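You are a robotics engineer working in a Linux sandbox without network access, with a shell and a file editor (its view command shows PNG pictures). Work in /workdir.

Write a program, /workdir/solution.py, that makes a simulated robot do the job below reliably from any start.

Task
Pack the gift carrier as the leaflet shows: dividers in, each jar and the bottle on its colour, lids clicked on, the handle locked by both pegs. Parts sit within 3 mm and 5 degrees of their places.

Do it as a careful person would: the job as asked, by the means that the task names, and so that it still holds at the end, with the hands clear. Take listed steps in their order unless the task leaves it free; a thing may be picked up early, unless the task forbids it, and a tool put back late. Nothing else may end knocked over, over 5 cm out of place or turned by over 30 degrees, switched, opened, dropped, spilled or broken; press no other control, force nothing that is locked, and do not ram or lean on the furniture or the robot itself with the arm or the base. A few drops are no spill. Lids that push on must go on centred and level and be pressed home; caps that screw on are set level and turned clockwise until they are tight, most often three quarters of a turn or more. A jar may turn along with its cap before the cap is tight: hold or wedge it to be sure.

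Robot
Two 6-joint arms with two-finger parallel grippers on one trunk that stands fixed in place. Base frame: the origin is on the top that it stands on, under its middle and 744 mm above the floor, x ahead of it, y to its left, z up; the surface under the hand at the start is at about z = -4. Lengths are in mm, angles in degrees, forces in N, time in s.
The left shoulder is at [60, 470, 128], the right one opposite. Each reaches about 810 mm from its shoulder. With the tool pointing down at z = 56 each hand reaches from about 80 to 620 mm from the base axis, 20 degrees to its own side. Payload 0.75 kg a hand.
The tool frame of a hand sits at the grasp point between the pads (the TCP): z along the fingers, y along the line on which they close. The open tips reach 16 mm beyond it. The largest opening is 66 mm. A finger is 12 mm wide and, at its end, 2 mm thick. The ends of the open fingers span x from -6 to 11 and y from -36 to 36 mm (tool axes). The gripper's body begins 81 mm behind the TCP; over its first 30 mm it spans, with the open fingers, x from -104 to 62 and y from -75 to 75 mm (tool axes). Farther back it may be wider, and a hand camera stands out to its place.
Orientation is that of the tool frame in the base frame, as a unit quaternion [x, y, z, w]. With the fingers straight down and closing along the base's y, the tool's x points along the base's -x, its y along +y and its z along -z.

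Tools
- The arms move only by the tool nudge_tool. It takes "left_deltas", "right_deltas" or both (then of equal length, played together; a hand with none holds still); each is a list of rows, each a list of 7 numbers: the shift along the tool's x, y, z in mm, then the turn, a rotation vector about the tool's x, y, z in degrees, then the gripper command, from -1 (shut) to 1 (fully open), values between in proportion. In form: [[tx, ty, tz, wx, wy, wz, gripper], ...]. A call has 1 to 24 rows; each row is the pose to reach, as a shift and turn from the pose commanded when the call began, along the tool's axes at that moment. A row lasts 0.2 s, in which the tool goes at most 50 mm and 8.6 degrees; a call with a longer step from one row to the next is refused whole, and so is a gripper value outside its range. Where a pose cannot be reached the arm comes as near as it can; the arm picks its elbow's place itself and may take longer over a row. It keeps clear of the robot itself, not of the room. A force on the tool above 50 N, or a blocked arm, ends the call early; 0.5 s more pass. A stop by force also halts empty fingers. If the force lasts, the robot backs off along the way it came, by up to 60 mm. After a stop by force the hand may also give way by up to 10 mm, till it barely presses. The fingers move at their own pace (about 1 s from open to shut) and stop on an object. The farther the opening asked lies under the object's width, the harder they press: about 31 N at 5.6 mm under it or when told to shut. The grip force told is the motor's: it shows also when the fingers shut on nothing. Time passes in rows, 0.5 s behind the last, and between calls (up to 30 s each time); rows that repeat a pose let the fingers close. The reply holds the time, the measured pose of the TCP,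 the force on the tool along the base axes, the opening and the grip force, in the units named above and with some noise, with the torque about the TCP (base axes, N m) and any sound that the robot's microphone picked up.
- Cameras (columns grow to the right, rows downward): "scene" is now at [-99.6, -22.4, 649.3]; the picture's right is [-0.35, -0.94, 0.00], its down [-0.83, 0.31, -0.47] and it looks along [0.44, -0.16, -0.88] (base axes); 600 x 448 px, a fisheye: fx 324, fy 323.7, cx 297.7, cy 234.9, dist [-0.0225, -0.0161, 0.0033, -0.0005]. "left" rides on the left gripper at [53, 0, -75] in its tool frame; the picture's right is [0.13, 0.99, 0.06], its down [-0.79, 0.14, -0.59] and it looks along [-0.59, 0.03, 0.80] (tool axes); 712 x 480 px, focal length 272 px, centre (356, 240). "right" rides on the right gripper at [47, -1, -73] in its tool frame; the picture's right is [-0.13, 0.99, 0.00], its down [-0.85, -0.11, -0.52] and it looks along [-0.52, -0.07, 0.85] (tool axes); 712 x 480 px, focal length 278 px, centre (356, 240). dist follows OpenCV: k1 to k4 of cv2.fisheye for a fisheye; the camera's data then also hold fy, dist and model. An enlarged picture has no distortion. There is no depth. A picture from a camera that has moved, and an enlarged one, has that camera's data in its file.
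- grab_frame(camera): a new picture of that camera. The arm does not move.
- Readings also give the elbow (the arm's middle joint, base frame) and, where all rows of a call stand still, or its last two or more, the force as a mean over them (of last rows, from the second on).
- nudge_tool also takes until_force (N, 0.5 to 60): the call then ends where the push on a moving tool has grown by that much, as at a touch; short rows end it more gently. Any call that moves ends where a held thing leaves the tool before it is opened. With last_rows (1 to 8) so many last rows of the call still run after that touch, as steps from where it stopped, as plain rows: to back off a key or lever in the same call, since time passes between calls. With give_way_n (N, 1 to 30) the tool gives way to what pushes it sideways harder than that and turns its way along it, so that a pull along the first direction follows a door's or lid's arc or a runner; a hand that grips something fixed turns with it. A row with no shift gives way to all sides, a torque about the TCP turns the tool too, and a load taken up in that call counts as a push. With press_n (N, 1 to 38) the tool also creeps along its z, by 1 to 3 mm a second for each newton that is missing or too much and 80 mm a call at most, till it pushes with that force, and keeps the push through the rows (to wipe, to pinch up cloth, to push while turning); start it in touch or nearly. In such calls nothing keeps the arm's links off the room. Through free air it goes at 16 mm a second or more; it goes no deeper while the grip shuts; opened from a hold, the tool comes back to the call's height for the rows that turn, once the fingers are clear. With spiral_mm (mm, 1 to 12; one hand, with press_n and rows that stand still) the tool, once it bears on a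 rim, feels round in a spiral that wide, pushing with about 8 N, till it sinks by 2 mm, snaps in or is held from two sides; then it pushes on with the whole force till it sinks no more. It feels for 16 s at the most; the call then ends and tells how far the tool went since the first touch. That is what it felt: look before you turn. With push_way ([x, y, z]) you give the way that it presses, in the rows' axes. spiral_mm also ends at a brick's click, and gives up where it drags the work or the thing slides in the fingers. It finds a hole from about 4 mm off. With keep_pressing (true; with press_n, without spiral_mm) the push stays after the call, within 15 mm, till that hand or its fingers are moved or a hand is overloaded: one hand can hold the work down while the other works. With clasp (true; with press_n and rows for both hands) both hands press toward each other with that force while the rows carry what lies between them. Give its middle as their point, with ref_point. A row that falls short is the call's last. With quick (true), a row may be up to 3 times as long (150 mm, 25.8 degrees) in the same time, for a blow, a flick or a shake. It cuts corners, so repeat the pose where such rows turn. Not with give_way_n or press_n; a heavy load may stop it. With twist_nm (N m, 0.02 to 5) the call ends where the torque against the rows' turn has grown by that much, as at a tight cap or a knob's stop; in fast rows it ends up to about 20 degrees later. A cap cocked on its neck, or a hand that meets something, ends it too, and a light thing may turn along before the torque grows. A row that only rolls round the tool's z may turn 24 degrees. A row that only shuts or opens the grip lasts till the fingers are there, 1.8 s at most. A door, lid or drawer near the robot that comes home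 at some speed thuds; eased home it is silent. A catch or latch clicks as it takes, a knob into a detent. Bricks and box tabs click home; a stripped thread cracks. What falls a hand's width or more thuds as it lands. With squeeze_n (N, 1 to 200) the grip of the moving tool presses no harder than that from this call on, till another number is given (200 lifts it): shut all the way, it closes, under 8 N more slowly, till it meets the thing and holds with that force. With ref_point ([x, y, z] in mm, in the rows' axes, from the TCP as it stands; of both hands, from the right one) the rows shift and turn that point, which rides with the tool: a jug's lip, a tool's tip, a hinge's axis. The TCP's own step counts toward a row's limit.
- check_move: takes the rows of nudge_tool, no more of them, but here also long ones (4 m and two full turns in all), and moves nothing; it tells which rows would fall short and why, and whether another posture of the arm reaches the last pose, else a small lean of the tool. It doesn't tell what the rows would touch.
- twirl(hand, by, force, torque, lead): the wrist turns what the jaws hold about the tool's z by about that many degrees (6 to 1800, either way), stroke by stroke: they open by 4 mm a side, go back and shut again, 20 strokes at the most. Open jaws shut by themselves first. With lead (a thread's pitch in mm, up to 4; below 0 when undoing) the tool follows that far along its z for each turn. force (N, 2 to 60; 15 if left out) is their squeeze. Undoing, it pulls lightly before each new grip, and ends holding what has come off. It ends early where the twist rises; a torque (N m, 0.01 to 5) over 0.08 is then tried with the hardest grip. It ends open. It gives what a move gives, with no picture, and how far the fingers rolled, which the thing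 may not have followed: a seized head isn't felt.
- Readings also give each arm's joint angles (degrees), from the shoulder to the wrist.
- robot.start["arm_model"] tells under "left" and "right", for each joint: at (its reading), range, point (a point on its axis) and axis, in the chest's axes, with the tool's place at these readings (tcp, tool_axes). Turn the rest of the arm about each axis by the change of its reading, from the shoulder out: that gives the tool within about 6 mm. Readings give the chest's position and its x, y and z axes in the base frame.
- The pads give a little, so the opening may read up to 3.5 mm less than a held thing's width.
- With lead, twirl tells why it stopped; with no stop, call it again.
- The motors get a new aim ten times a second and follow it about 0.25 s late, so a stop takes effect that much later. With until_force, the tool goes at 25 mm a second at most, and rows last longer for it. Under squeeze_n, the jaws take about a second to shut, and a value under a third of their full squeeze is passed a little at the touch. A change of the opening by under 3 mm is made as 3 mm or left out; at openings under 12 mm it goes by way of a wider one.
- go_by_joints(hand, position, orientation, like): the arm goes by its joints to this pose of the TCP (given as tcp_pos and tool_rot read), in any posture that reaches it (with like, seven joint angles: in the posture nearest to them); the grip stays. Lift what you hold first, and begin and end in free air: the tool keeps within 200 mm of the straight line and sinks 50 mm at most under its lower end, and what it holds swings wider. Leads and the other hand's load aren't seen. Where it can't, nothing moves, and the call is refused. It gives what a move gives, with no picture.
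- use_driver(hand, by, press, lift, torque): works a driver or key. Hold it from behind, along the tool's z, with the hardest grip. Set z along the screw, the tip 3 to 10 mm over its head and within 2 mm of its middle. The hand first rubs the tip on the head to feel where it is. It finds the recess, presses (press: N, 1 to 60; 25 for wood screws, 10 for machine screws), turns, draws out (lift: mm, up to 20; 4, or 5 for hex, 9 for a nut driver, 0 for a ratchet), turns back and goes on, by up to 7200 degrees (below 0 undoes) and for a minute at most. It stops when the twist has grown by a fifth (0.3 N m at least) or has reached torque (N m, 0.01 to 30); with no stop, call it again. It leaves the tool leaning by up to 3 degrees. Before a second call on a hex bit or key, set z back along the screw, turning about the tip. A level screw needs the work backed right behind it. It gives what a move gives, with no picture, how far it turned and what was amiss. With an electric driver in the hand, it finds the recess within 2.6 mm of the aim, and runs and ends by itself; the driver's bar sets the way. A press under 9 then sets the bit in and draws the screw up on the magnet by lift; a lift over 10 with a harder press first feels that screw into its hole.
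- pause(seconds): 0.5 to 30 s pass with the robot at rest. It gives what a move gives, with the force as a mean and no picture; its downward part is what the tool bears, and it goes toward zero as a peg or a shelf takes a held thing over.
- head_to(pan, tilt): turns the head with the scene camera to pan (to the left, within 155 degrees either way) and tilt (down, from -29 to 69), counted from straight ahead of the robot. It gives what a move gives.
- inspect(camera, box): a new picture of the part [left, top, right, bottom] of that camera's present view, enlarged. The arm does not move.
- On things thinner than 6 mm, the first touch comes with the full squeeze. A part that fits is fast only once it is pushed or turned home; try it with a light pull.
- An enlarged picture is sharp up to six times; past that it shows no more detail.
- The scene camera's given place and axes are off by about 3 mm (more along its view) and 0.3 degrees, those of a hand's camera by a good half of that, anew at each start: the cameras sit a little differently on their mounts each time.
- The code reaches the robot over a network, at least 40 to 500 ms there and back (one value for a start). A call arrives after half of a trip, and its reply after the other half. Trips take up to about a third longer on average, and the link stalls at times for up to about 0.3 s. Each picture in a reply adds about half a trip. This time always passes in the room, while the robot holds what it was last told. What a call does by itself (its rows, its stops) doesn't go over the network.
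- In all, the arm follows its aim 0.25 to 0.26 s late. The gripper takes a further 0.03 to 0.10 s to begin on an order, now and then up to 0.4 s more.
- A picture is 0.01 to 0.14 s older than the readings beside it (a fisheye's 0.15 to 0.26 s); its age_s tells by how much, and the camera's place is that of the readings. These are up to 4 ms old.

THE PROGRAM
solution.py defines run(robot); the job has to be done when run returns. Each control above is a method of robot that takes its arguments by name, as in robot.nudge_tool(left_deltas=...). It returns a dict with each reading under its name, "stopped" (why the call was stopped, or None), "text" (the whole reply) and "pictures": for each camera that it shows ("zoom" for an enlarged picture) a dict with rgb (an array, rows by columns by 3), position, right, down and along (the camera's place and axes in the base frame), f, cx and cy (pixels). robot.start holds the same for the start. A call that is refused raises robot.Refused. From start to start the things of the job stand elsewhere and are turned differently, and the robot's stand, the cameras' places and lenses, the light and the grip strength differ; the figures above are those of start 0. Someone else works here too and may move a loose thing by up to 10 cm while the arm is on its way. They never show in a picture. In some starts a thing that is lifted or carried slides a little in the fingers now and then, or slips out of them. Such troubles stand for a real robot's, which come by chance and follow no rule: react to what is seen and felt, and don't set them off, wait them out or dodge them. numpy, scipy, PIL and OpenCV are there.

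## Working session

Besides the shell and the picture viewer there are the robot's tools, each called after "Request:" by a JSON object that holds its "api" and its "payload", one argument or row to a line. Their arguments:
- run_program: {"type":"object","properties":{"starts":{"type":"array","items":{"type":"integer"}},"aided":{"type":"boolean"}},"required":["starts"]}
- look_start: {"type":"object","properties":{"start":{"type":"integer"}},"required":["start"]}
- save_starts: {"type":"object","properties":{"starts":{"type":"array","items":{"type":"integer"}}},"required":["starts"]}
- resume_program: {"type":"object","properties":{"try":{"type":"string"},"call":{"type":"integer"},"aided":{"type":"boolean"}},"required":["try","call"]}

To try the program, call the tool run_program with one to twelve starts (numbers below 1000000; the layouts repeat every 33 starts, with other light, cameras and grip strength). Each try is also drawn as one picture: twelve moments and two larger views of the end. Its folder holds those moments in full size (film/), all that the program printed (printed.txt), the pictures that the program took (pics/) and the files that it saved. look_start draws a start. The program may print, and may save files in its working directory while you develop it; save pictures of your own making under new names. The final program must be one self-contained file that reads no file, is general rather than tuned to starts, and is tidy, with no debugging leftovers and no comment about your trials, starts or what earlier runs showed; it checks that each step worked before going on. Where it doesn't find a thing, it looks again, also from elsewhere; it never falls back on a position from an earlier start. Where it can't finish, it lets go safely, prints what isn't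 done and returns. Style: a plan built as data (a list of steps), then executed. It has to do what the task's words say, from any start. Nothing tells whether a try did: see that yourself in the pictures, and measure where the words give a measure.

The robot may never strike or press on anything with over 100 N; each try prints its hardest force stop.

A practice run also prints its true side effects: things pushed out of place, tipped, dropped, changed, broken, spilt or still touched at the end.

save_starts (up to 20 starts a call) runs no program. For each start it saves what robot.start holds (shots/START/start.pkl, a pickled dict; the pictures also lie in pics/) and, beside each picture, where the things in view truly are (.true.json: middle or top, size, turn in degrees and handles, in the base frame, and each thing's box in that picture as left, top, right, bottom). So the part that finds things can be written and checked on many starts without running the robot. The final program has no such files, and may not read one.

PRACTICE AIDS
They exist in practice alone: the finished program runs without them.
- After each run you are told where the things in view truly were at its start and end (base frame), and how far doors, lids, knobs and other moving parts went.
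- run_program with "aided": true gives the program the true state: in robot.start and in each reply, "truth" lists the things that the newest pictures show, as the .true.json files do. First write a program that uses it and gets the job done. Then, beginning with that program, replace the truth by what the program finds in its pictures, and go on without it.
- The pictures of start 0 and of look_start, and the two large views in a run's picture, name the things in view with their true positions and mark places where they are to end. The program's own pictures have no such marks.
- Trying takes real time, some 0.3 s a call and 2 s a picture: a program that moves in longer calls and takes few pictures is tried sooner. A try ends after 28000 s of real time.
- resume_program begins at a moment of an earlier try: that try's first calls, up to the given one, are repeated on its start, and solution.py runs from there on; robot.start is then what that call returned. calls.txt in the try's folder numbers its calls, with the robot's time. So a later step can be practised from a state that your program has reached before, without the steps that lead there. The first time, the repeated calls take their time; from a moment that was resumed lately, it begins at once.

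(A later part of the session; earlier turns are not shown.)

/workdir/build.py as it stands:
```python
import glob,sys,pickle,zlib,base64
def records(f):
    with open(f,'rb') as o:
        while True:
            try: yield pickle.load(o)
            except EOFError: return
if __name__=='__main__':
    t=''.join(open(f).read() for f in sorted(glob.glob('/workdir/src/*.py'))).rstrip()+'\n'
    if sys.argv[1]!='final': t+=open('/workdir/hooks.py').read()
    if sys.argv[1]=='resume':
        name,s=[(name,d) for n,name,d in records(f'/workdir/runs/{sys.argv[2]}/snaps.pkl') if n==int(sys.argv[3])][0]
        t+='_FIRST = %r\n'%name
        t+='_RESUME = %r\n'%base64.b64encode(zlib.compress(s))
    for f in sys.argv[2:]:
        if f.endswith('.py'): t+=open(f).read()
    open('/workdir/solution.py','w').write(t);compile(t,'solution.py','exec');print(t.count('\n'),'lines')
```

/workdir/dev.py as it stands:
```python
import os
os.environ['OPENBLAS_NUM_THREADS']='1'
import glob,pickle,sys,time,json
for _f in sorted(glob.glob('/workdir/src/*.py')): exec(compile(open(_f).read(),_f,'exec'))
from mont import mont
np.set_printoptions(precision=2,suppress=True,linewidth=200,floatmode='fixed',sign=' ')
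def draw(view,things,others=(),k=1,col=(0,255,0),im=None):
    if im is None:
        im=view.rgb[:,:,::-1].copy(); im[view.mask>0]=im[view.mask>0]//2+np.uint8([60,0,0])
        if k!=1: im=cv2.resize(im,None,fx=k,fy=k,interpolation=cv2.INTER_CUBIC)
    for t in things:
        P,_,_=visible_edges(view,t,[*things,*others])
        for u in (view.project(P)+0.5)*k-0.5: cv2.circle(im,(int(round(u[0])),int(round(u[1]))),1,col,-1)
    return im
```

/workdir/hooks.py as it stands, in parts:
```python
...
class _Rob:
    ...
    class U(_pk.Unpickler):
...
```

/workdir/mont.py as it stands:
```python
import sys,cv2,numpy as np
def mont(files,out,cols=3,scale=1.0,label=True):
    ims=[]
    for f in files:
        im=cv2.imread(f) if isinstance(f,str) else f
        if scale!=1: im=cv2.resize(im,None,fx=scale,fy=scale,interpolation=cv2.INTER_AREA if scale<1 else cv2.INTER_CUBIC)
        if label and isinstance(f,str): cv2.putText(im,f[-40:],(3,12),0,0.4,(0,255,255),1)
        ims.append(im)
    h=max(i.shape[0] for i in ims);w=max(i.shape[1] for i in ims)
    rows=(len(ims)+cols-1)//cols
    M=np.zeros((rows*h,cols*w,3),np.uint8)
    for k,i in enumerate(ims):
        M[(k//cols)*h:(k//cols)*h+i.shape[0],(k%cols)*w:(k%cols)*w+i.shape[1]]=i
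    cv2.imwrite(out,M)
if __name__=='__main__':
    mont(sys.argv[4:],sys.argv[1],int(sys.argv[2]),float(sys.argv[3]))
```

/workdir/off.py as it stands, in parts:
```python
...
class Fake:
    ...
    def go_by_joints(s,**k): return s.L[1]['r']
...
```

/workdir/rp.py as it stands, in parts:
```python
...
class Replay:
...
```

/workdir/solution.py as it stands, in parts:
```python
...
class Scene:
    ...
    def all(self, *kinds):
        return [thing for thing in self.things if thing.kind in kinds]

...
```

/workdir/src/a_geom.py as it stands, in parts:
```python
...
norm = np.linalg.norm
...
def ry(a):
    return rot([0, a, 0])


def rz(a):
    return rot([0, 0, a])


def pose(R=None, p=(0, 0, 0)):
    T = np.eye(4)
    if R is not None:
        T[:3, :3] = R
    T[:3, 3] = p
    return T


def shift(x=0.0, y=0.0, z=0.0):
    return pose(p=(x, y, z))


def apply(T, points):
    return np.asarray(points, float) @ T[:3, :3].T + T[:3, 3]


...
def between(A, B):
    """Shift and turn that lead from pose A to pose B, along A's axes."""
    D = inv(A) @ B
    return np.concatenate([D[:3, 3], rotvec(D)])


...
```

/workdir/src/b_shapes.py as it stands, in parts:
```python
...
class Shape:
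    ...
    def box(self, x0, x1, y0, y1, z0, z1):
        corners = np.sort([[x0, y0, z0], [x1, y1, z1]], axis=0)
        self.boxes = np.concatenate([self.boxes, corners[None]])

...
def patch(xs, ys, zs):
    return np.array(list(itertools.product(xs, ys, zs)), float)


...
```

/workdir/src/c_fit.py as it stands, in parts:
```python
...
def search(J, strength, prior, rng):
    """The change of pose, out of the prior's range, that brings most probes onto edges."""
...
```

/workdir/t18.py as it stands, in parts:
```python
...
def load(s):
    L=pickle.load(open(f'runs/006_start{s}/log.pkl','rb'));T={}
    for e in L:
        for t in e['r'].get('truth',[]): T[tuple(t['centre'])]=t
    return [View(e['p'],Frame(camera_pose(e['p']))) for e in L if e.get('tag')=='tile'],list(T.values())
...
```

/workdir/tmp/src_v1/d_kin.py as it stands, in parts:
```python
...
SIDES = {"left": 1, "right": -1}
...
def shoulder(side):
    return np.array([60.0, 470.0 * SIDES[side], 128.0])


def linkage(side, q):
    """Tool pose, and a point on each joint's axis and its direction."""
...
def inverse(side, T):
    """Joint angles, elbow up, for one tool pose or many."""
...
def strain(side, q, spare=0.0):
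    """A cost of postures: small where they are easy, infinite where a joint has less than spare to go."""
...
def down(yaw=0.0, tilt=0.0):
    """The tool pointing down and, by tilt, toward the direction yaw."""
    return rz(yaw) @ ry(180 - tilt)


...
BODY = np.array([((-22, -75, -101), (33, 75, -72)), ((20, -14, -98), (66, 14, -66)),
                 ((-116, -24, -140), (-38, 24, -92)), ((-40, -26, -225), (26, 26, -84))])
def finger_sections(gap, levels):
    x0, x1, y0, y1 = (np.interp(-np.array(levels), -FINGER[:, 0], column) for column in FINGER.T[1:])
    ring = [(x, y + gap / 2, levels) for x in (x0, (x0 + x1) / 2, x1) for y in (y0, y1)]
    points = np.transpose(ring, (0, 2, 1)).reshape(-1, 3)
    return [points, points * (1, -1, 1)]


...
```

View /workdir/runs/016_start5/film.png

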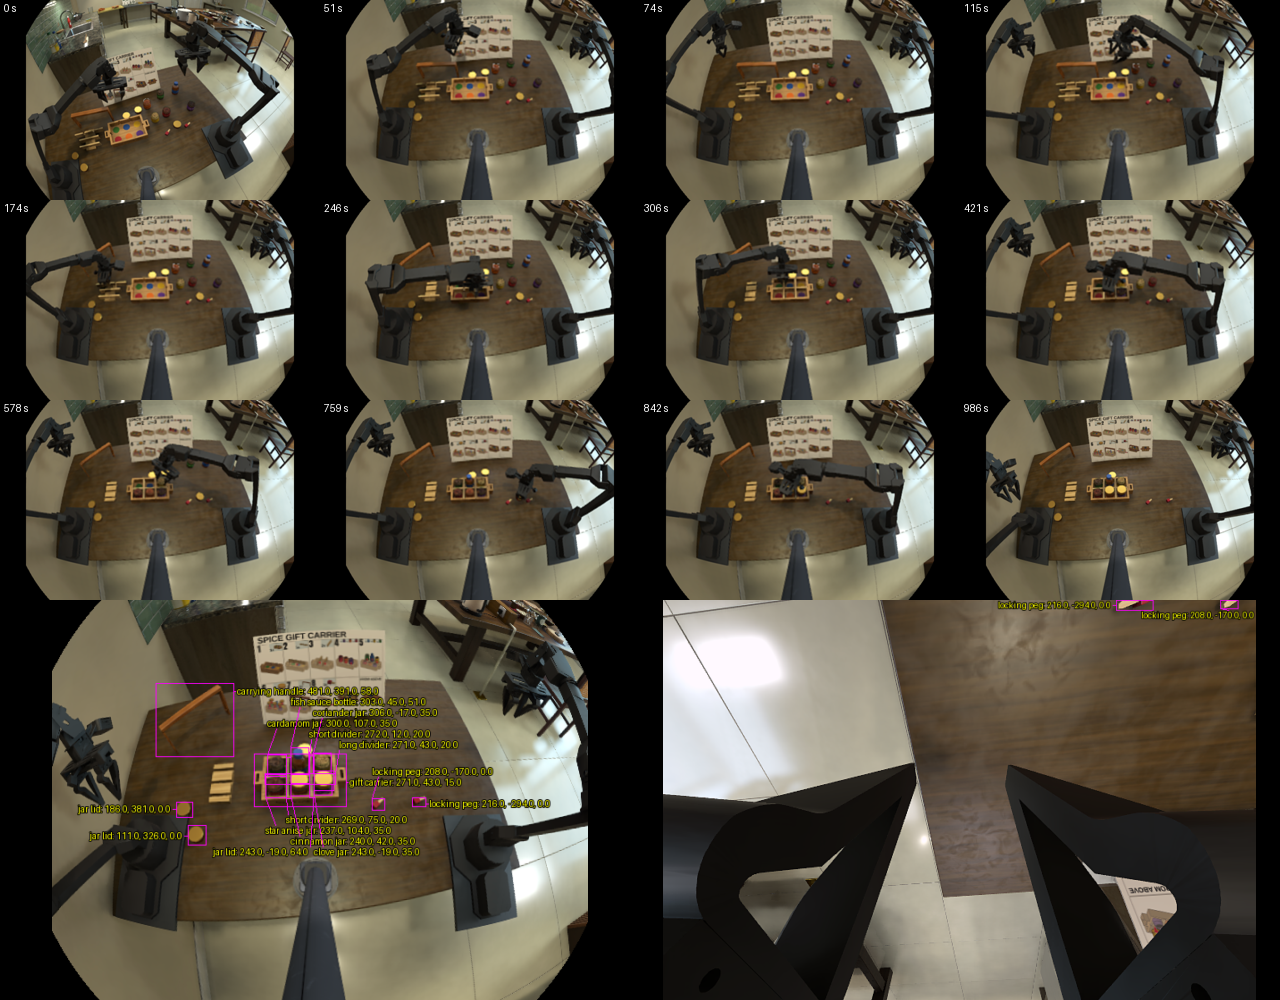

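```bash
cd /workdir && python3 - <<'E'
from rp import *
R=Replay('016_start5')
for n in list(range(207,212))+list(range(218,231))+list(range(237,251))+[257,259]:
    name,k,r=R.R[n]
    if name!='nudge_tool': continue
    T=pose(Rotation.from_quat(r['left_tool_rot']).as_matrix(),r['left_tcp_pos'])
    print(n,list(k)[0][0],len(list(k.values())[0]),r['left_tcp_pos'],r['left_joint angles'],inverse('left',T).round(0),r['left_force'],r['left_finger_gap'])
print(R.start['arm_model']['left'] if R.start and 'arm_model' in R.start else pickle.load(open('shots/5/start.pkl','rb'))['arm_model']['left'])
E
```

```text
208 r 24 [330.3, 439.1, 280.3] [5.2, -15.3, 0.0, 96.3, 1.7, 99.8, 7.3] [ -5.00 -15.00  96.00  -2.00 100.00  -7.00] [1.0, -0.3, 0.8] 15.4
209 r 10 [330.3, 439.1, 280.3] [5.2, -15.3, 0.0, 96.3, 1.7, 99.8, 7.3] [ -5.00 -15.00  96.00  -2.00 100.00  -7.00] [0.7, 0.0, 0.4] 15.4
210 l 18 [188.2, 379.2, 48.4] [23.2, -18.7, 0.0, 148.0, 10.8, 62.6, 34.6] [-23.00 -19.00 148.00 -11.00  63.00 -35.00] [-0.4, 0.5, -2.5] 58.7
211 l 17 [326.0, 440.1, 287.3] [4.8, -16.8, 0.0, 96.4, 2.2, 99.7, 6.8] [ -5.00 -17.00  97.00  -2.00 100.00  -7.00] [-4.0, 0.5, -3.2] 58.7
218 l 18 [195.3, 377.1, 47.0] [23.1, -19.3, 0.0, 148.3, 10.8, 60.0, 34.7] [-23.00 -19.00 148.00 -11.00  60.00 -35.00] [0.2, 0.1, 2.2] 58.7
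221 l 3 [196.3, 376.5, 42.5] [23.1, -18.3, 0.0, 148.6, 11.0, 58.6, 34.6] [-23.00 -18.00 149.00 -11.00  59.00 -34.00] [0.2, 1.3, 3.0] 58.7
222 l 3 [195.8, 377.2, 41.8] [23.0, -18.3, 0.0, 148.8, 10.9, 58.6, 34.2] [-23.00 -18.00 149.00 -11.00  58.00 -34.00] [2.3, 0.2, 0.9] 58.7
223 l 3 [194.0, 377.2, 42.5] [23.1, -18.7, 0.0, 149.0, 11.0, 58.8, 34.2] [-23.00 -19.00 149.00 -11.00  59.00 -34.00] [2.5, -1.4, 0.7] 58.7
224 l 3 [193.1, 378.0, 44.8] [22.9, -19.4, 0.0, 149.0, 11.0, 59.4, 34.1] [-23.00 -20.00 149.00 -11.00  59.00 -34.00] [2.1, 0.8, 0.7] 58.7
225 l 6 [194.8, 377.2, 44.5] [23.0, -19.6, 0.0, 149.1, 11.0, 58.8, 34.0] [-23.00 -20.00 149.00 -11.00  59.00 -34.00] [0.0, -0.1, 2.0] 58.7
226 l 6 [193.2, 377.6, 50.8] [22.9, -21.3, 0.0, 148.9, 11.0, 60.4, 33.9] [-23.00 -21.00 149.00 -11.00  60.00 -34.00] [0.9, -0.7, 2.4] 58.7
227 l 7 [192.0, 377.4, 53.8] [22.9, -21.8, 0.0, 148.7, 11.2, 61.3, 33.9] [-23.00 -22.00 149.00 -11.00  61.00 -34.00] [-0.5, 0.1, 1.8] 58.7
228 l 7 [190.0, 377.4, 60.6] [22.9, -23.2, 0.0, 148.1, 11.3, 63.5, 33.8] [-23.00 -23.00 148.00 -11.00  63.00 -34.00] [0.4, 0.0, 2.2] 58.7
229 l 2 [190.2, 377.5, 60.1] [23.0, -23.1, 0.0, 148.1, 11.1, 63.3, 33.9] [-23.00 -23.00 148.00 -11.00  63.00 -34.00] [1.7, -0.2, 1.4] 0.0
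230 l 17 [325.7, 441.4, 326.2] [2.5, -15.1, 0.0, 87.2, 5.2, 107.3, 3.9] [ -2.00 -15.00  87.00  -5.00 107.00  -4.00] [-3.2, 0.1, -3.9] 0.0
237 l 20 [186.3, 378.1, 85.0] [22.8, -26.8, 0.0, 145.4, 11.0, 70.4, 34.7] [-23.00 -27.00 145.00 -11.00  70.00 -35.00] [-0.5, -1.1, 2.2] 59.1
240 l 9 [183.8, 379.0, 82.2] [23.0, -27.2, 0.0, 146.2, 10.9, 69.8, 34.4] [-23.00 -27.00 146.00 -11.00  70.00 -34.00] [1.3, -0.7, 1.9] 59.1
241 l 9 [178.5, 380.1, 98.7] [22.5, -30.2, 0.0, 144.8, 11.4, 74.4, 33.3] [-23.00 -30.00 145.00 -11.00  74.00 -33.00] [-0.2, 0.3, 2.3] 59.1
242 l 13 [174.0, 380.7, 101.3] [23.0, -31.2, 0.0, 144.8, 11.2, 75.6, 34.1] [-23.00 -31.00 145.00 -11.00  76.00 -34.00] [-0.4, -1.0, 2.8] 59.1
243 l 13 [172.3, 382.5, 102.9] [22.8, -31.5, 0.0, 144.8, 11.0, 76.4, 33.8] [-23.00 -32.00 145.00 -11.00  76.00 -34.00] [0.0, 0.1, 3.0] 59.1
244 l 17 [165.7, 384.1, 104.3] [22.9, -32.9, 0.0, 145.4, 11.2, 77.6, 33.1] [-23.00 -33.00 145.00 -11.00  77.00 -33.00] [0.6, 0.6, 1.3] 59.1
245 l 17 [163.2, 384.1, 104.7] [22.9, -33.0, 0.0, 145.5, 11.5, 78.1, 33.1] [-23.00 -33.00 146.00 -12.00  78.00 -33.00] [-0.1, 0.2, 2.5] 59.1
246 l 17 [158.8, 385.1, 104.1] [23.3, -33.6, 0.0, 146.0, 11.5, 78.6, 33.3] [-23.00 -34.00 146.00 -11.00  79.00 -33.00] [-0.2, 0.9, 2.3] 59.1
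247 l 17 [155.6, 387.0, 103.7] [22.6, -33.9, 0.0, 146.4, 11.7, 79.3, 32.4] [-23.00 -34.00 147.00 -12.00  79.00 -33.00] [0.2, 0.5, 2.5] 59.1
248 l 2 [155.6, 387.0, 103.4] [22.6, -33.9, 0.0, 146.4, 11.7, 79.2, 32.4] [-23.00 -34.00 147.00 -12.00  79.00 -33.00] [1.2, -0.8, 1.9] 0.0
249 l 24 [151.4, 390.8, 333.7] [18.1, -33.6, 0.0, 102.0, 16.8, 125.6, 33.7] [-18.00 -34.00 102.00 -17.00 126.00 -34.00] [-1.2, 0.2, -3.4] 0.0
250 l 8 [190.3, 430.0, 270.6] [3.3, -34.5, 0.0, 114.1, 10.1, 112.3, 9.7] [ -3.00 -35.00 114.00 -10.00 112.00 -10.00] [3.0, 0.2, 3.6] 0.0
257 l 17 [98.6, 416.1, 282.5] [3.0, -47.2, 0.0, 120.0, 18.5, 125.5, 17.2] [ -3.00 -47.00 120.00 -19.00 125.00 -17.00] [1.3, 0.3, 2.4] 58.2
259 l 9 [98.5, 415.9, 282.6] [3.2, -47.2, 0.0, 120.0, 18.6, 125.5, 17.4] [ -3.00 -47.00 120.00 -19.00 125.00 -17.00] [1.9, 0.5, 2.1] 58.2
{'at': [54.83, 31.44, 0.0, 47.26, 0.06, 102.37, 54.51], 'range': [[-175.0, 175.0], [-104.0, 70.0], [0.0, 0.0], [2.0, 178.0], [-175.0, 175.0], [-105.0, 126.0], [-175.0, 175.0]], 'point': [[60.0, 470.0, -48.0], [60.0, 470.0, 0.0], [60.0, 470.0, 0.0], [179.4, 300.6, 224.9], [292.3, 140.2, 264.2], [348.8, 60.1, 283.8], [347.6, 61.6, 179.1]], 'axis': [[0.0, 0.0, -1.0], [0.8175, 0.576, 0.0], [0.0, 0.0, 0.0], [0.8175, 0.576, 0.0], [-0.5648, 0.8016, -0.1961], [0.8176, 0.5758, -0.001], [0.0115, -0.0145, 0.9998]], 'slides': [False, False, False, False, False, False, False], 'tcp': [346.6, 63.0, 84.1], 'tool_axes': [[-0.9999, 0.0049, 0.0107], [0.0051, 0.9999, 0.0145], [-0.0107, 0.0145, -0.9998]]}
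```

```bash
cd /workdir && cat src/a_geom.py src/b_shapes.py src/d_kin.py > solution.py && cat >> solution.py <<'E'
import pickle
def run(robot):
    rng=np.random.default_rng(1);out=[]
    for side in SIDES:
        home=pose(down(), (330, 440 if side == "left" else -500, 280))
        robot.go_by_joints(hand=side,position=home[:3,3].tolist(),orientation=Rotation.from_matrix(home[:3,:3]).as_quat().tolist())
    for i in range(420):
        side='left' if i%3 else 'right'
        home=pose(down(), (330, 440 if side == "left" else -500, 280))
        while True:
            b=-SIDES[side]*rng.uniform(-5,100);yaw=b+rng.uniform(-165,165);tilt=rng.choice([0,0,12,-12,24,-24,36,-36,48,-48]);z=rng.choice([5,10,30,50,80,120,160,220,280])
            P=[pose(down(yaw,tilt),shoulder(side)*(1,1,0)+rz(b)@(r,0,z)) for r in np.linspace(320,90,24)]
            if np.isfinite(strain(side,inverse(side,np.array(P[:8])))).all(): break
        g=float(rng.choice([-0.5,1]))
        try: r=robot.check_move(**{side+'_deltas':[[*between(home,T).tolist(),g] for T in P]})
        except robot.Refused as e: print(e);continue
        out.append((side,np.array(P),g,r['text']))
    pickle.dump(out,open('map.pkl','wb'))
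    for o in out[:2]: print(o[3][:600])
E
sed -i 's/^def run/\n\ndef run/' solution.py
```

```text
(no output)
```

Request:
{"api": "run_program", "payload": {
  "starts": [5],
  "aided": true
}}

```text
start 5: the program ran to its end; ended at 246 s after 422 calls; force stops 0; side effects: none; picture: runs/017_start5/film.png
truly, at the start (base frame, mm): gift carrier middle [271.0, 44.0, 15.0], turned -87.0 degrees; long divider middle [311.0, 274.0, 14.0], turned 93.0 degrees; short divider middle [269.0, 272.0, 14.0], turned 93.0 degrees; short divider middle [228.0, 270.0, 14.0], turned 93.0 degrees; star anise jar middle [321.0, -198.0, 24.0], turned -74.0 degrees; cinnamon jar middle [410.0, -105.0, 24.0], turned -74.0 degrees; clove jar middle [319.0, -358.0, 24.0], turned 88.0 degrees; cardamom jar middle [464.0, -207.0, 24.0], turned -114.0 degrees; coriander jar middle [305.0, -125.0, 24.0], turned 22.0 degrees; fish sauce bottle middle [476.0, -316.0, 41.0], turned -32.0 degrees; carrying handle middle [377.0, 231.0, 58.0], turned -92.0 degrees; locking peg middle [208.0, -170.0, 0.0], turned 130.0 degrees; locking peg middle [216.0, -294.0, 0.0], turned 111.0 degrees; jar lid middle [111.0, 326.0, 0.0], turned 5.0 degrees; jar lid middle [237.0, -236.0, 0.0], turned 62.0 degrees; jar lid middle [186.0, 381.0, 0.0], turned -71.0 degrees
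truly, at the end (base frame, mm): gift carrier middle [271.0, 44.0, 15.0], turned -87.0 degrees; long divider middle [311.0, 274.0, 14.0], turned 93.0 degrees; short divider middle [269.0, 272.0, 14.0], turned 93.0 degrees; short divider middle [228.0, 270.0, 14.0], turned 93.0 degrees; star anise jar middle [321.0, -198.0, 24.0], turned -74.0 degrees; cinnamon jar middle [410.0, -105.0, 24.0], turned -74.0 degrees; clove jar middle [319.0, -358.0, 24.0], turned 88.0 degrees; cardamom jar middle [464.0, -207.0, 24.0], turned -114.0 degrees; coriander jar middle [305.0, -125.0, 24.0], turned 22.0 degrees; fish sauce bottle middle [476.0, -316.0, 41.0], turned -32.0 degrees; carrying handle middle [377.0, 231.0, 58.0], turned -92.0 degrees; locking peg middle [208.0, -170.0, 0.0], turned 130.0 degrees; locking peg middle [216.0, -294.0, 0.0], turned 111.0 degrees; jar lid middle [111.0, 326.0, 0.0], turned 5.0 degrees; jar lid middle [237.0, -236.0, 0.0], turned 62.0 degrees; jar lid middle [186.0, 381.0, 0.0], turned -71.0 degrees
right hand would fall short: row 1, 2, 3, 4, 5, 6, 7, 8, 9, 10, 11, 12, 13, 14, 15, 16, 17, 18, 19, 20, 21, 22, 23, 24 (row 1: joint 6 at its end (1 is at the shoulder); short by 67.0 mm and 28.0 degrees; no clear posture reaches the last pose from here)
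left hand would fall short: row 20, 21, 22, 23, 24 (row 20: the arm would meet the robot's body; short by 11.0 mm and 0.0 degrees; no clear posture reaches the last pose from here)
```

```bash
cd /workdir && cat > t37.py <<'E'
from dev import *
import re,collections
out=pickle.load(open('runs/017_start5/map.pkl','rb'))
why=collections.Counter();B=[];OK=[]
for side,P,g,t in out:
    m=re.search(r'\(row (\d+): (.*?); short by ([\d.]+) mm',t)
    if not m: why['ok']+=1;OK+= [(side,T) for T in P];continue
    n=int(m[1]);why[m[2]+(' first' if n==1 else '')]+=1
    OK+=[(side,T) for T in P[:n-1]]
    if n>1 and 'meet' in m[2]: B.append((side,P[n-2],P[n-1],float(m[3]),g,m[2]))
if __name__=='__main__':
  print(why)
  def dense(g):
    pts=[patch(*[np.linspace(a,b,int((b-a)/6)+2) for a,b in box.T]) for box in BODY]
    return pts+[np.vstack(finger_sections((g+1)*33,np.linspace(16,-66,12)))]
  rows=[]
  for side,A,Bb,s,g,w in B:
    T=A.copy();q=inverse(side,T);best=[]
    for k,p in enumerate(dense(g)):
        W=apply(T,p)-shoulder(side);L=W@rz(q[0]);U=L@ry(q[1])
        d1=np.hypot(np.hypot(L[:,0],L[:,1]),np.maximum(L[:,2],0));d2=np.hypot(np.hypot(U[:,0],U[:,1]),np.maximum(-U[:,2],0))
        best+=[(d1.min(),k,'base',L[d1.argmin()].round()),(d2.min(),k,'upper',U[d2.argmin()].round())]
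    b=min(best,key=lambda e:e[0]);rows.append((b[1],b[2],round(b[0]),b[3].astype(int).tolist(),s,q.round().astype(int).tolist()))
  for r in sorted(rows)[::3]: print(*r)
E
python3 t37.py
```

```text
Counter({"the arm would meet the robot's body": 268, 'ok': 108, 'joint 6 at its end (1 is at the shoulder) first': 35, 'joint 5 at its end (1 is at the shoulder)': 6, "the arm would meet the robot's body first": 3})
0 base 39 [28, -24, 14] 12.0 [-13, -41, 162, -39, 69, 113]
0 base 54 [46, 29, -5] 13.0 [-88, -27, 161, 49, 71, -133]
0 base 65 [61, -22, -5] 10.0 [-24, -23, 158, -47, 73, 136]
0 base 76 [60, -47, 3] 8.0 [-42, -24, 159, -53, 67, -50]
0 base 80 [72, -30, 18] 7.0 [45, -36, 152, -13, 61, -103]
0 base 84 [72, 42, -35] 7.0 [-51, -14, 160, 59, 59, -140]
0 base 87 [87, 0, -21] 13.0 [73, -18, 151, 12, 55, 44]
0 base 89 [65, 61, -36] 8.0 [-62, -24, 166, 60, 37, -113]
0 base 90 [81, -29, 27] 6.0 [-37, -25, 148, -22, 70, 128]
0 base 92 [85, -35, -26] 8.0 [-38, -20, 159, -17, 35, 67]
0 base 93 [90, -20, -22] 13.0 [-72, -16, 155, 0, 40, 52]
0 base 94 [88, 32, -15] 12.0 [-65, -20, 157, 35, 45, 74]
0 base 94 [93, -14, -1] 6.0 [88, -21, 149, 9, 61, 38]
0 base 95 [91, -27, -15] 6.0 [27, -19, 156, -34, 46, -71]
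0 base 95 [95, 7, 0] 12.0 [97, -25, 151, 0, 54, 87]
0 base 96 [90, 31, 1] 12.0 [-67, -16, 148, 23, 63, 46]
0 base 97 [93, -28, -22] 11.0 [7, -16, 155, 0, 40, 46]
0 base 98 [91, -35, -18] 7.0 [23, -14, 152, -38, 63, -45]
0 base 99 [93, -34, 0] 11.0 [0, -9, 147, -30, 69, -35]
0 base 99 [95, 26, -39] 11.0 [-115, -14, 157, 40, 38, -110]
0 base 100 [93, 38, -55] 11.0 [51, -4, 157, 61, 57, -148]
0 base 101 [100, -17, -3] 11.0 [-17, -19, 151, 0, 48, 54]
0 base 102 [91, -46, -27] 6.0 [-51, -10, 156, -57, 61, -39]
0 base 102 [102, -1, -3] 11.0 [19, -19, 151, 0, 48, -107]
0 base 103 [102, 14, -3] 10.0 [4, -15, 147, 21, 64, -138]
0 base 104 [96, -24, 31] 12.0 [63, -20, 144, 12, 77, 25]
0 base 105 [100, 30, -24] 7.0 [66, -16, 156, 18, 37, 100]
0 base 105 [105, 7, -17] 13.0 [-81, -15, 153, 0, 42, 87]
0 base 106 [98, -39, -3] 4.0 [-45, -22, 153, 0, 48, 38]
0 base 106 [101, -31, -5] 11.0 [70, 0, 144, -33, 76, -25]
0 base 107 [97, 44, -55] 10.0 [-130, -4, 157, 64, 55, -147]
0 base 108 [108, -3, -17] 9.0 [-22, -13, 151, 0, 42, 64]
0 base 109 [108, -16, -3] 6.0 [-51, -19, 147, 10, 60, -138]
0 base 109 [108, 17, -47] 9.0 [-13, 1, 147, 29, 62, -154]
0 base 111 [105, 38, -33] 5.0 [-19, 4, 146, 38, 70, -155]
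0 base 111 [109, 18, -35] 5.0 [51, -10, 154, 37, 43, 60]
0 base 112 [109, 26, -51] 7.0 [-103, -2, 154, 48, 50, 37]
0 base 112 [112, -1, -22] 8.0 [-56, -12, 152, 0, 40, -107]
0 base 113 [94, 62, -9] 6.0 [44, -22, 158, 53, 44, 69]
0 base 113 [106, -39, -35] 8.0 [-77, -12, 156, -41, 37, -72]
0 base 114 [109, -32, -41] 5.0 [-48, -10, 150, -16, 45, -59]
0 base 115 [103, 50, -53] 5.0 [-14, 8, 147, 43, 64, -157]
0 base 115 [115, 1, -22] 10.0 [58, -12, 152, 0, 40, 91]
0 base 116 [114, 19, -22] 4.0 [-24, -12, 152, 0, 40, 121]
0 base 119 [116, 23, -40] 6.0 [-63, -8, 153, 39, 41, 61]
0 base 122 [121, -7, -7] 6.0 [3, -4, 142, 21, 74, -156]
0 upper 51 [51, 3, 16] 11.0 [19, -50, 152, -22, 88, -62]
0 upper 67 [66, -8, 11] 5.0 [108, -34, 150, -27, 89, -45]
0 upper 79 [71, -14, -31] 10.0 [17, -30, 151, -26, 67, 115]
0 upper 91 [81, 31, -28] 6.0 [-8, -28, 154, 13, 48, -65]
0 upper 130 [130, -5, 24] 5.0 [-10, 0, 136, 22, 88, 21]
1 base 60 [30, -23, 47] 9.0 [74, -67, 153, -36, 98, 95]
1 base 64 [64, 0, 4] 9.0 [22, -41, 161, 5, 49, -21]
1 base 83 [83, 0, 0] 9.0 [15, -26, 157, 0, 50, -12]
1 base 87 [87, 3, -36] 5.0 [67, -6, 151, 0, 59, 0]
1 base 93 [93, -7, -20] 13.0 [-1, -19, 157, 0, 42, 6]
1 base 102 [102, -3, -60] 11.0 [18, -21, 165, -38, 19, 64]
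1 base 103 [103, 7, -20] 4.0 [-6, -17, 155, 0, 42, -6]
1 base 105 [104, 15, -20] 6.0 [-54, -17, 155, 0, 42, 25]
1 base 109 [109, 2, -35] 5.0 [25, -27, 161, -32, 31, 67]
1 upper 102 [99, -23, 6] 12.0 [-82, -20, 144, -7, 79, -15]
2 base 62 [48, -38, 14] 4.0 [-1, -28, 153, 0, 55, 150]
2 base 80 [59, -53, -22] 11.0 [-28, -28, 159, 13, 42, 122]
2 base 106 [94, 47, -5] 10.0 [8, -13, 152, -15, 32, -128]
2 base 116 [102, -56, -42] 9.0 [-21, -12, 158, 45, 29, 83]
2 upper 62 [55, -26, -12] 8.0 [-54, -65, 153, 36, 98, 83]
2 upper 69 [68, 10, 38] 7.0 [-55, -14, 146, 5, 71, -170]
2 upper 78 [75, -22, 38] 4.0 [-4, -13, 145, -7, 71, 166]
2 upper 89 [87, 20, 60] 8.0 [-32, -17, 142, 7, 79, -166]
2 upper 96 [86, 44, 43] 4.0 [-78, -1, 143, 15, 72, -164]
2 upper 127 [109, 66, 66] 6.0 [-68, 8, 140, 25, 77, -162]
4 base 48 [44, 18, 3] 11.0 [-30, -30, 153, 33, 93, -142]
4 base 58 [52, 10, 24] 4.0 [91, -43, 147, -8, 86, 142]
4 base 63 [60, -19, -12] 6.0 [-46, -13, 140, -14, 99, -15]
4 base 97 [92, 30, -66] 10.0 [-99, 10, 145, 28, 70, 16]
4 base 100 [97, -26, -38] 4.0 [94, -3, 146, -25, 68, -26]
4 base 101 [94, -39, -122] 7.0 [79, 12, 141, -19, 74, -12]
4 base 106 [105, -9, -126] 7.0 [-10, 4, 143, 7, 69, 6]
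4 base 107 [106, -19, -65] 9.0 [-2, 3, 144, -23, 65, -21]
4 base 109 [100, 43, -70] 11.0 [-130, 11, 145, 35, 67, -161]
4 base 110 [109, -6, -86] 10.0 [-60, -3, 140, -10, 78, -12]
4 base 113 [104, 44, -50] 9.0 [-116, -2, 138, 21, 88, -160]
4 base 115 [109, -37, -107] 9.0 [27, 9, 138, -19, 79, 166]
4 base 117 [117, -13, -106] 5.0 [-48, 1, 140, -12, 73, -13]
4 base 119 [118, -14, -52] 6.0 [-3, 3, 132, 5, 93, 5]
4 base 123 [123, -1, -32] 5.0 [-47, -2, 139, 16, 77, 18]
4 upper 54 [46, -27, 10] 8.0 [-9, -37, 148, -32, 105, 138]
4 upper 58 [53, 25, -1] 4.0 [-32, -22, 148, 26, 96, 29]
4 upper 70 [57, -13, -39] 13.0 [-67, -37, 151, 0, 66, -121]
4 upper 112 [110, 24, 0] 4.0 [-132, -2, 138, 25, 87, 23]
```

```bash
cd /workdir && cat > t38.py <<'E'
from t37 import *
from scipy.optimize import minimize, differential_evolution
good=np.array([shift(*-shoulder(s))@A for s,A,Bb,_,g,w in B]);bad=np.array([shift(*-shoulder(s))@Bb for s,A,Bb,_,g,w in B]);mid=(good+bad)/2
def dist(P,x):
    z0,z1,a,b,h,ox,cx=x
    p=np.array([[ox,0,z,1] for z in np.linspace(z0,z1,25)]);W=(P@p.T)[:,:3]
    gap=np.stack([abs(W[:,0]-cx)-a,abs(W[:,1])-b,W[:,2]-h]);return norm(np.maximum(gap,0),axis=0).min(1)
r=differential_evolution(lambda x:np.abs((d:=dist(mid,x))-np.median(d)).mean()+max(0,30-np.median(d)),[(-260,-100),(-100,16),(0,80),(0,80),(-130,80),(-40,40),(-30,30)],seed=0,maxiter=120,tol=1e-4)
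print(r.x,r.fun);d=dist(mid,r.x);print(np.percentile(d,[0,5,25,50,75,95,100]),np.percentile(dist(bad,r.x),[50,90,99,100]),np.percentile(dist(good,r.x),[0,1,10,50]))
E
python3 t38.py
```

```text
[-201.18  -70.58   44.80   14.39  -78.01  -10.93  -29.75] 8.620901570597269
[ 122.57  142.99  155.41  162.82  168.44  180.28  198.76] [ 158.27  169.09  185.74  194.14] [ 126.00  137.61  151.71  167.26]
```

```bash
cd /workdir && cat > t38.py <<'E'
from t37 import *
import matplotlib
matplotlib.use('Agg');import matplotlib.pyplot as pl
E
python3 t38.py 2>&1 | tail -1; cat plot.py | head -20; cat > t38.py <<'E'
from t37 import *
rows=[]
for s,A,Bb,sh,g,w in B:
    M=(A+Bb)/2;q=inverse(s,M);_,p,_=linkage(s,q);wr=p[3]-shoulder(s);t=M[:3,3]-shoulder(s)
    rows.append((round(wr[2]),round(np.hypot(*wr[:2])),round(t[2]),round(np.hypot(*t[:2])),q.round().astype(int).tolist(),s[0],g))
for r in sorted(rows):
    if abs(r[4][3])<2 and abs(r[1]-r[3])<3: print(*r)
E
python3 t38.py
```

```text
ModuleNotFoundError: No module named 'matplotlib'
import numpy as np,cv2
def plot(series,out='tmp/m.png',W=1400,H=150,grid=None):
    ims=[]
    for name,ys in series:
        ys=np.atleast_2d(ys);im=np.full((H,W,3),255,np.uint8);lo,hi=np.nanmin(ys),np.nanmax(ys);m=(hi-lo)*.08+1e-6;lo-=m;hi+=m
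        g=grid or 10**np.floor(np.log10(hi-lo))
        for v in np.arange(np.ceil(lo/g)*g,hi,g):
            y=int((hi-v)/(hi-lo)*H);cv2.line(im,(0,y),(W,y),(220,220,220));cv2.putText(im,'%.2f'%v,(0,y+3),0,.3,(0,0,0))
        for y,c in zip(ys,[(200,0,0),(0,0,220),(0,150,0),(0,150,200)]):
            P=np.stack([np.linspace(30,W-5,len(y)),(hi-y)/(hi-lo)*H],1).astype(np.int32);cv2.polylines(im,[P],False,c)
            for p in P: cv2.circle(im,tuple(map(int,p)),2,c,-1)
        cv2.putText(im,name,(40,12),0,.45,(0,0,0));cv2.line(im,(0,H-1),(W,H-1),(0,0,0));ims.append(im)
    cv2.imwrite(out,np.vstack(ims))
77 155 -123 155 [-63, -19, 158, 0, 41, -28] l -0.5
77 165 -123 165 [-72, -17, 156, 0, 41, 52] l -0.5
77 165 -123 165 [-42, -17, 156, 0, 41, 44] l -0.5
77 165 -123 165 [-38, -17, 156, 0, 41, -16] l 1.0
77 165 -123 165 [-18, -17, 156, 0, 41, 28] l -0.5
77 165 -123 165 [-11, -17, 156, 0, 41, 38] l -0.5
77 165 -123 165 [-6, -17, 156, 0, 41, 10] l -0.5
77 165 -123 165 [7, -17, 156, 0, 41, 46] r 1.0
77 165 -123 165 [60, -17, 156, 0, 41, 1] r 1.0
77 165 -123 165 [61, -17, 156, 0, 41, -38] r 1.0
77 165 -123 165 [80, -17, 156, 0, 41, -35] r -0.5
77 175 -123 175 [-72, -15, 155, 0, 40, 54] l 1.0
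77 175 -123 175 [-12, -15, 155, 0, 40, 131] l -0.5
77 185 -123 185 [-56, -13, 153, 0, 40, -107] l 1.0
77 185 -123 185 [-24, -13, 153, 0, 40, 121] l -0.5
77 185 -123 185 [58, -13, 153, 0, 40, 91] r 1.0
82 155 -118 155 [-1, -20, 158, 0, 43, 6] r -0.5
82 165 -118 165 [-54, -18, 156, 0, 42, 25] l 1.0
82 165 -118 165 [-6, -18, 156, 0, 42, -6] l -0.5
82 165 -118 165 [12, -18, 156, 0, 42, -134] r 1.0
82 165 -118 165 [85, -18, 156, 0, 42, 22] r -0.5
82 175 -118 175 [-81, -16, 154, 0, 42, 87] l 1.0
82 175 -118 175 [-74, -16, 154, 0, 42, -68] l 1.0
82 185 -118 185 [-22, -14, 152, 0, 42, 64] l 1.0
82 185 -118 185 [82, -14, 152, 0, 42, 111] r -0.5
102 145 -98 145 [15, -28, 157, 0, 50, -12] r -0.5
102 145 -98 145 [58, -28, 157, 0, 50, -24] r -0.5
102 165 -98 165 [-45, -23, 154, 0, 49, 38] l 1.0
102 165 -98 165 [-1, -23, 154, 0, 49, -89] r -0.5
102 165 -98 165 [1, -23, 154, 0, 49, 150] l 1.0
102 175 -98 175 [-40, -20, 152, 0, 48, -88] l 1.0
102 175 -98 175 [-23, -20, 152, 0, 48, 39] l -0.5
102 175 -98 175 [-17, -20, 152, 0, 48, 54] l -0.5
102 175 -98 175 [19, -20, 152, 0, 48, -107] r 1.0
102 175 -98 175 [54, -20, 152, 0, 48, 94] r -0.5
102 185 -98 185 [38, -18, 151, 0, 48, -62] r 1.0
122 125 -78 125 [-6, -37, 158, 0, 59, -8] l 1.0
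122 125 -78 125 [83, -37, 158, 0, 59, -6] r -0.5
122 135 -78 135 [-35, -34, 156, 0, 58, 14] l 1.0
122 155 -78 155 [-1, -29, 153, 0, 55, 150] r -0.5
122 155 -78 155 [72, -29, 153, 0, 55, 146] r 1.0
122 165 -78 165 [-66, -26, 152, 0, 55, 98] l 1.0
122 165 -78 165 [62, -26, 152, 0, 55, -100] r -0.5
122 165 -78 165 [63, -26, 152, 0, 55, -73] r 1.0
122 165 -78 165 [97, -26, 152, 0, 55, 87] r -0.5
152 135 -48 135 [-67, -38, 152, 0, 66, -121] l 1.0
152 145 -48 145 [-71, -36, 151, 0, 65, 90] l -0.5
152 145 -48 145 [-21, -36, 151, 0, 65, 132] l -0.5
152 155 -48 155 [-47, -33, 149, 0, 64, -53] l 1.0
192 95 -8 95 [-44, -53, 150, 0, 83, -128] l 1.0
192 95 -8 95 [-41, -53, 150, 0, 83, 71] l -0.5
192 95 -8 95 [-36, -53, 150, 0, 83, -127] l 1.0
```

```bash
cd /workdir && cat > t38.py <<'E'
from t37 import *
good=np.array([shift(*-shoulder(s))@A for s,A,Bb,_,g,w in B]);bad=np.array([shift(*-shoulder(s))@Bb for s,A,Bb,_,g,w in B]);mid=(good+bad)/2
pts=np.vstack([patch(*np.linspace(*box,3).T) for box in BODY]+[patch([0],(-36,36),(16,-40))])
def f(P,top):
    W=pts@P[:,:3,:3].transpose(0,2,1)+P[:,None,:3,3]
    return np.hypot(np.hypot(W[...,0],W[...,1]),np.maximum(W[...,2]-top,0)).min(1)
for top in(-60,-40,-20,0,40):
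    print(top,np.percentile(f(bad,top),[5,25,50,75,90,95,98,100]))
d=f(bad,-20)
for i in np.argsort(-d)[:14]: print(round(d[i]),inverse(B[i][0],B[i][2]).round(),B[i][3],B[i][4])
E
python3 t38.py
```

```text
-60 [  68.79   91.45  100.62  106.71  112.35  114.11  118.01  124.65]
-40 [  60.02   86.11   95.56  103.11  109.11  112.53  115.27  119.67]
-20 [  54.38   80.46   92.60  101.64  108.06  111.88  113.72  119.05]
0 [  53.09   76.53   91.85  101.37  106.68  111.11  113.54  119.05]
40 [  40.54   73.00   90.63  100.25  106.19  110.80  113.41  119.05]
119 [-48.00  -3.00 140.00  15.00  77.00  18.00] 5.0 1.0
117 [-53.00   1.00 134.00  -3.00  93.00  -3.00] 8.0 -0.5
116 [ 57.00 -10.00 140.00 -17.00  83.00 157.00] 4.0 1.0
116 [ 27.00 -10.00 140.00  18.00  82.00  24.00] 6.0 1.0
115 [ -3.00   1.00 134.00   5.00  93.00   4.00] 6.0 1.0
114 [   2.00   -6.00  143.00   20.00   74.00 -157.00] 6.0 -0.5
114 [-47.00   0.00 142.00 -12.00  73.00 -13.00] 5.0 1.0
113 [ 41.00  10.00 145.00 -38.00  66.00 160.00] 4.0 1.0
113 [-11.00  -2.00 138.00  21.00  88.00  20.00] 5.0 -0.5
113 [-31.00 -11.00 152.00 -18.00  41.00 -72.00] 6.0 1.0
113 [ -69.00    7.00  141.00   24.00   76.00 -163.00] 6.0 -0.5
112 [ -59.00   11.00  142.00   25.00   72.00 -165.00] 10.0 1.0
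112 [-133.00   -3.00  140.00   24.00   87.00   22.00] 4.0 1.0
112 [ -33.00  -19.00  143.00    7.00   79.00 -166.00] 8.0 -0.5
```

```bash
cd /workdir && grep -c "out of reach" runs/*/log.txt | grep -v ':0'; grep -h "TEXT" runs/01[0-5]*/log.txt | sed 's/.*TEXT//; s/[0-9]\+/N/g' | sort | uniq -c | sort -rn | head; python3 - <<'E'
from rp import *
R=Replay('016_start5')
print(R.R[225][2]['text'][:600]); print({k:v for k,v in R.R[225][2].items() if k not in('text','truth')})
E
```

```text
runs/016_start5/log.txt:16
    137  left joints allow a turn about the tool's z of: [N.N, -N.N]
     58  right joints allow a turn about the tool's z of: [N.N, -N.N]
     39  heard: snap
      3  stopped in row N (right hand): the held thing left the tool; the commanded pose is now the measured one
      1  heard: thud | stopped in row N (right hand): the held thing left the tool; the commanded pose is now the measured one
t: 902.1
left_tcp_pos: [194.8, 377.2, 44.5]
left_tool_rot: [-0.151, 0.983, -0.034, -0.1]
left_force: [0.0, -0.1, 2.0]
left_moment: [0.02, 0.11, -0.06]
left_finger_gap: 58.7
left_grip_force: 0.0
left_joint angles: [23.0, -19.6, 0.0, 149.1, 11.0, 58.8, 34.0]
left_elbow: [18.9, 487.1, 430.9]
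left hand out of reach, approached as far as the arm can: row 4 (row 4: the arm would meet the robot's body; short by 8.0 mm and 0.0 degrees)
right_tcp_pos: [340.1, -504.3, 274.4]
right_tool_rot: [0.032, 0.999, -0.003, 0.007]
right_force: [1.4, -0.8, 0.5]
right_moment: [-0.04, 0.09, -0.03]
right_finger_gap: 4
{'stopped': None, 't': 902.1, 'left_tcp_pos': [194.8, 377.2, 44.5], 'left_tool_rot': [-0.151, 0.983, -0.034, -0.1], 'left_force': [0.0, -0.1, 2.0], 'left_moment': [0.02, 0.11, -0.06], 'left_finger_gap': 58.7, 'left_grip_force': 0.0, 'left_joint angles': [23.0, -19.6, 0.0, 149.1, 11.0, 58.8, 34.0], 'left_elbow': [18.9, 487.1, 430.9], 'left hand out of reach, approached as far as the arm can': "row 4 (row 4: the arm would meet the robot's body; short by 8.0 mm and 0.0 degrees)", 'right_tcp_pos': [340.1, -504.3, 274.4], 'right_tool_rot': [0.032, 0.999, -0.003, 0.007], 'right_force': [1.4, -0.8, 0.5], 'right_moment': [-0.04, 0.09, -0.03], 'right_finger_gap': 40.0, 'right_grip_force': 0.0, 'right_joint angles': [-6.8, -14.5, 0.0, 96.7, -0.3, 97.0, -3.2], 'right_elbow': [42.0, -468.1, 433.0], "left joints allow a turn about the tool's z of": [100.0, 0.0], 'chest position': [0.0, -0.2, 128.2], 'chest axes': [[1.0, 0.0, 0.0], [0.0, 1.0, 0.0], [0.0, 0.0, 1.0]], 'head pan, tilt': [0.0, 64.0], 'stops so far': 1, 'pictures': {}}
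```

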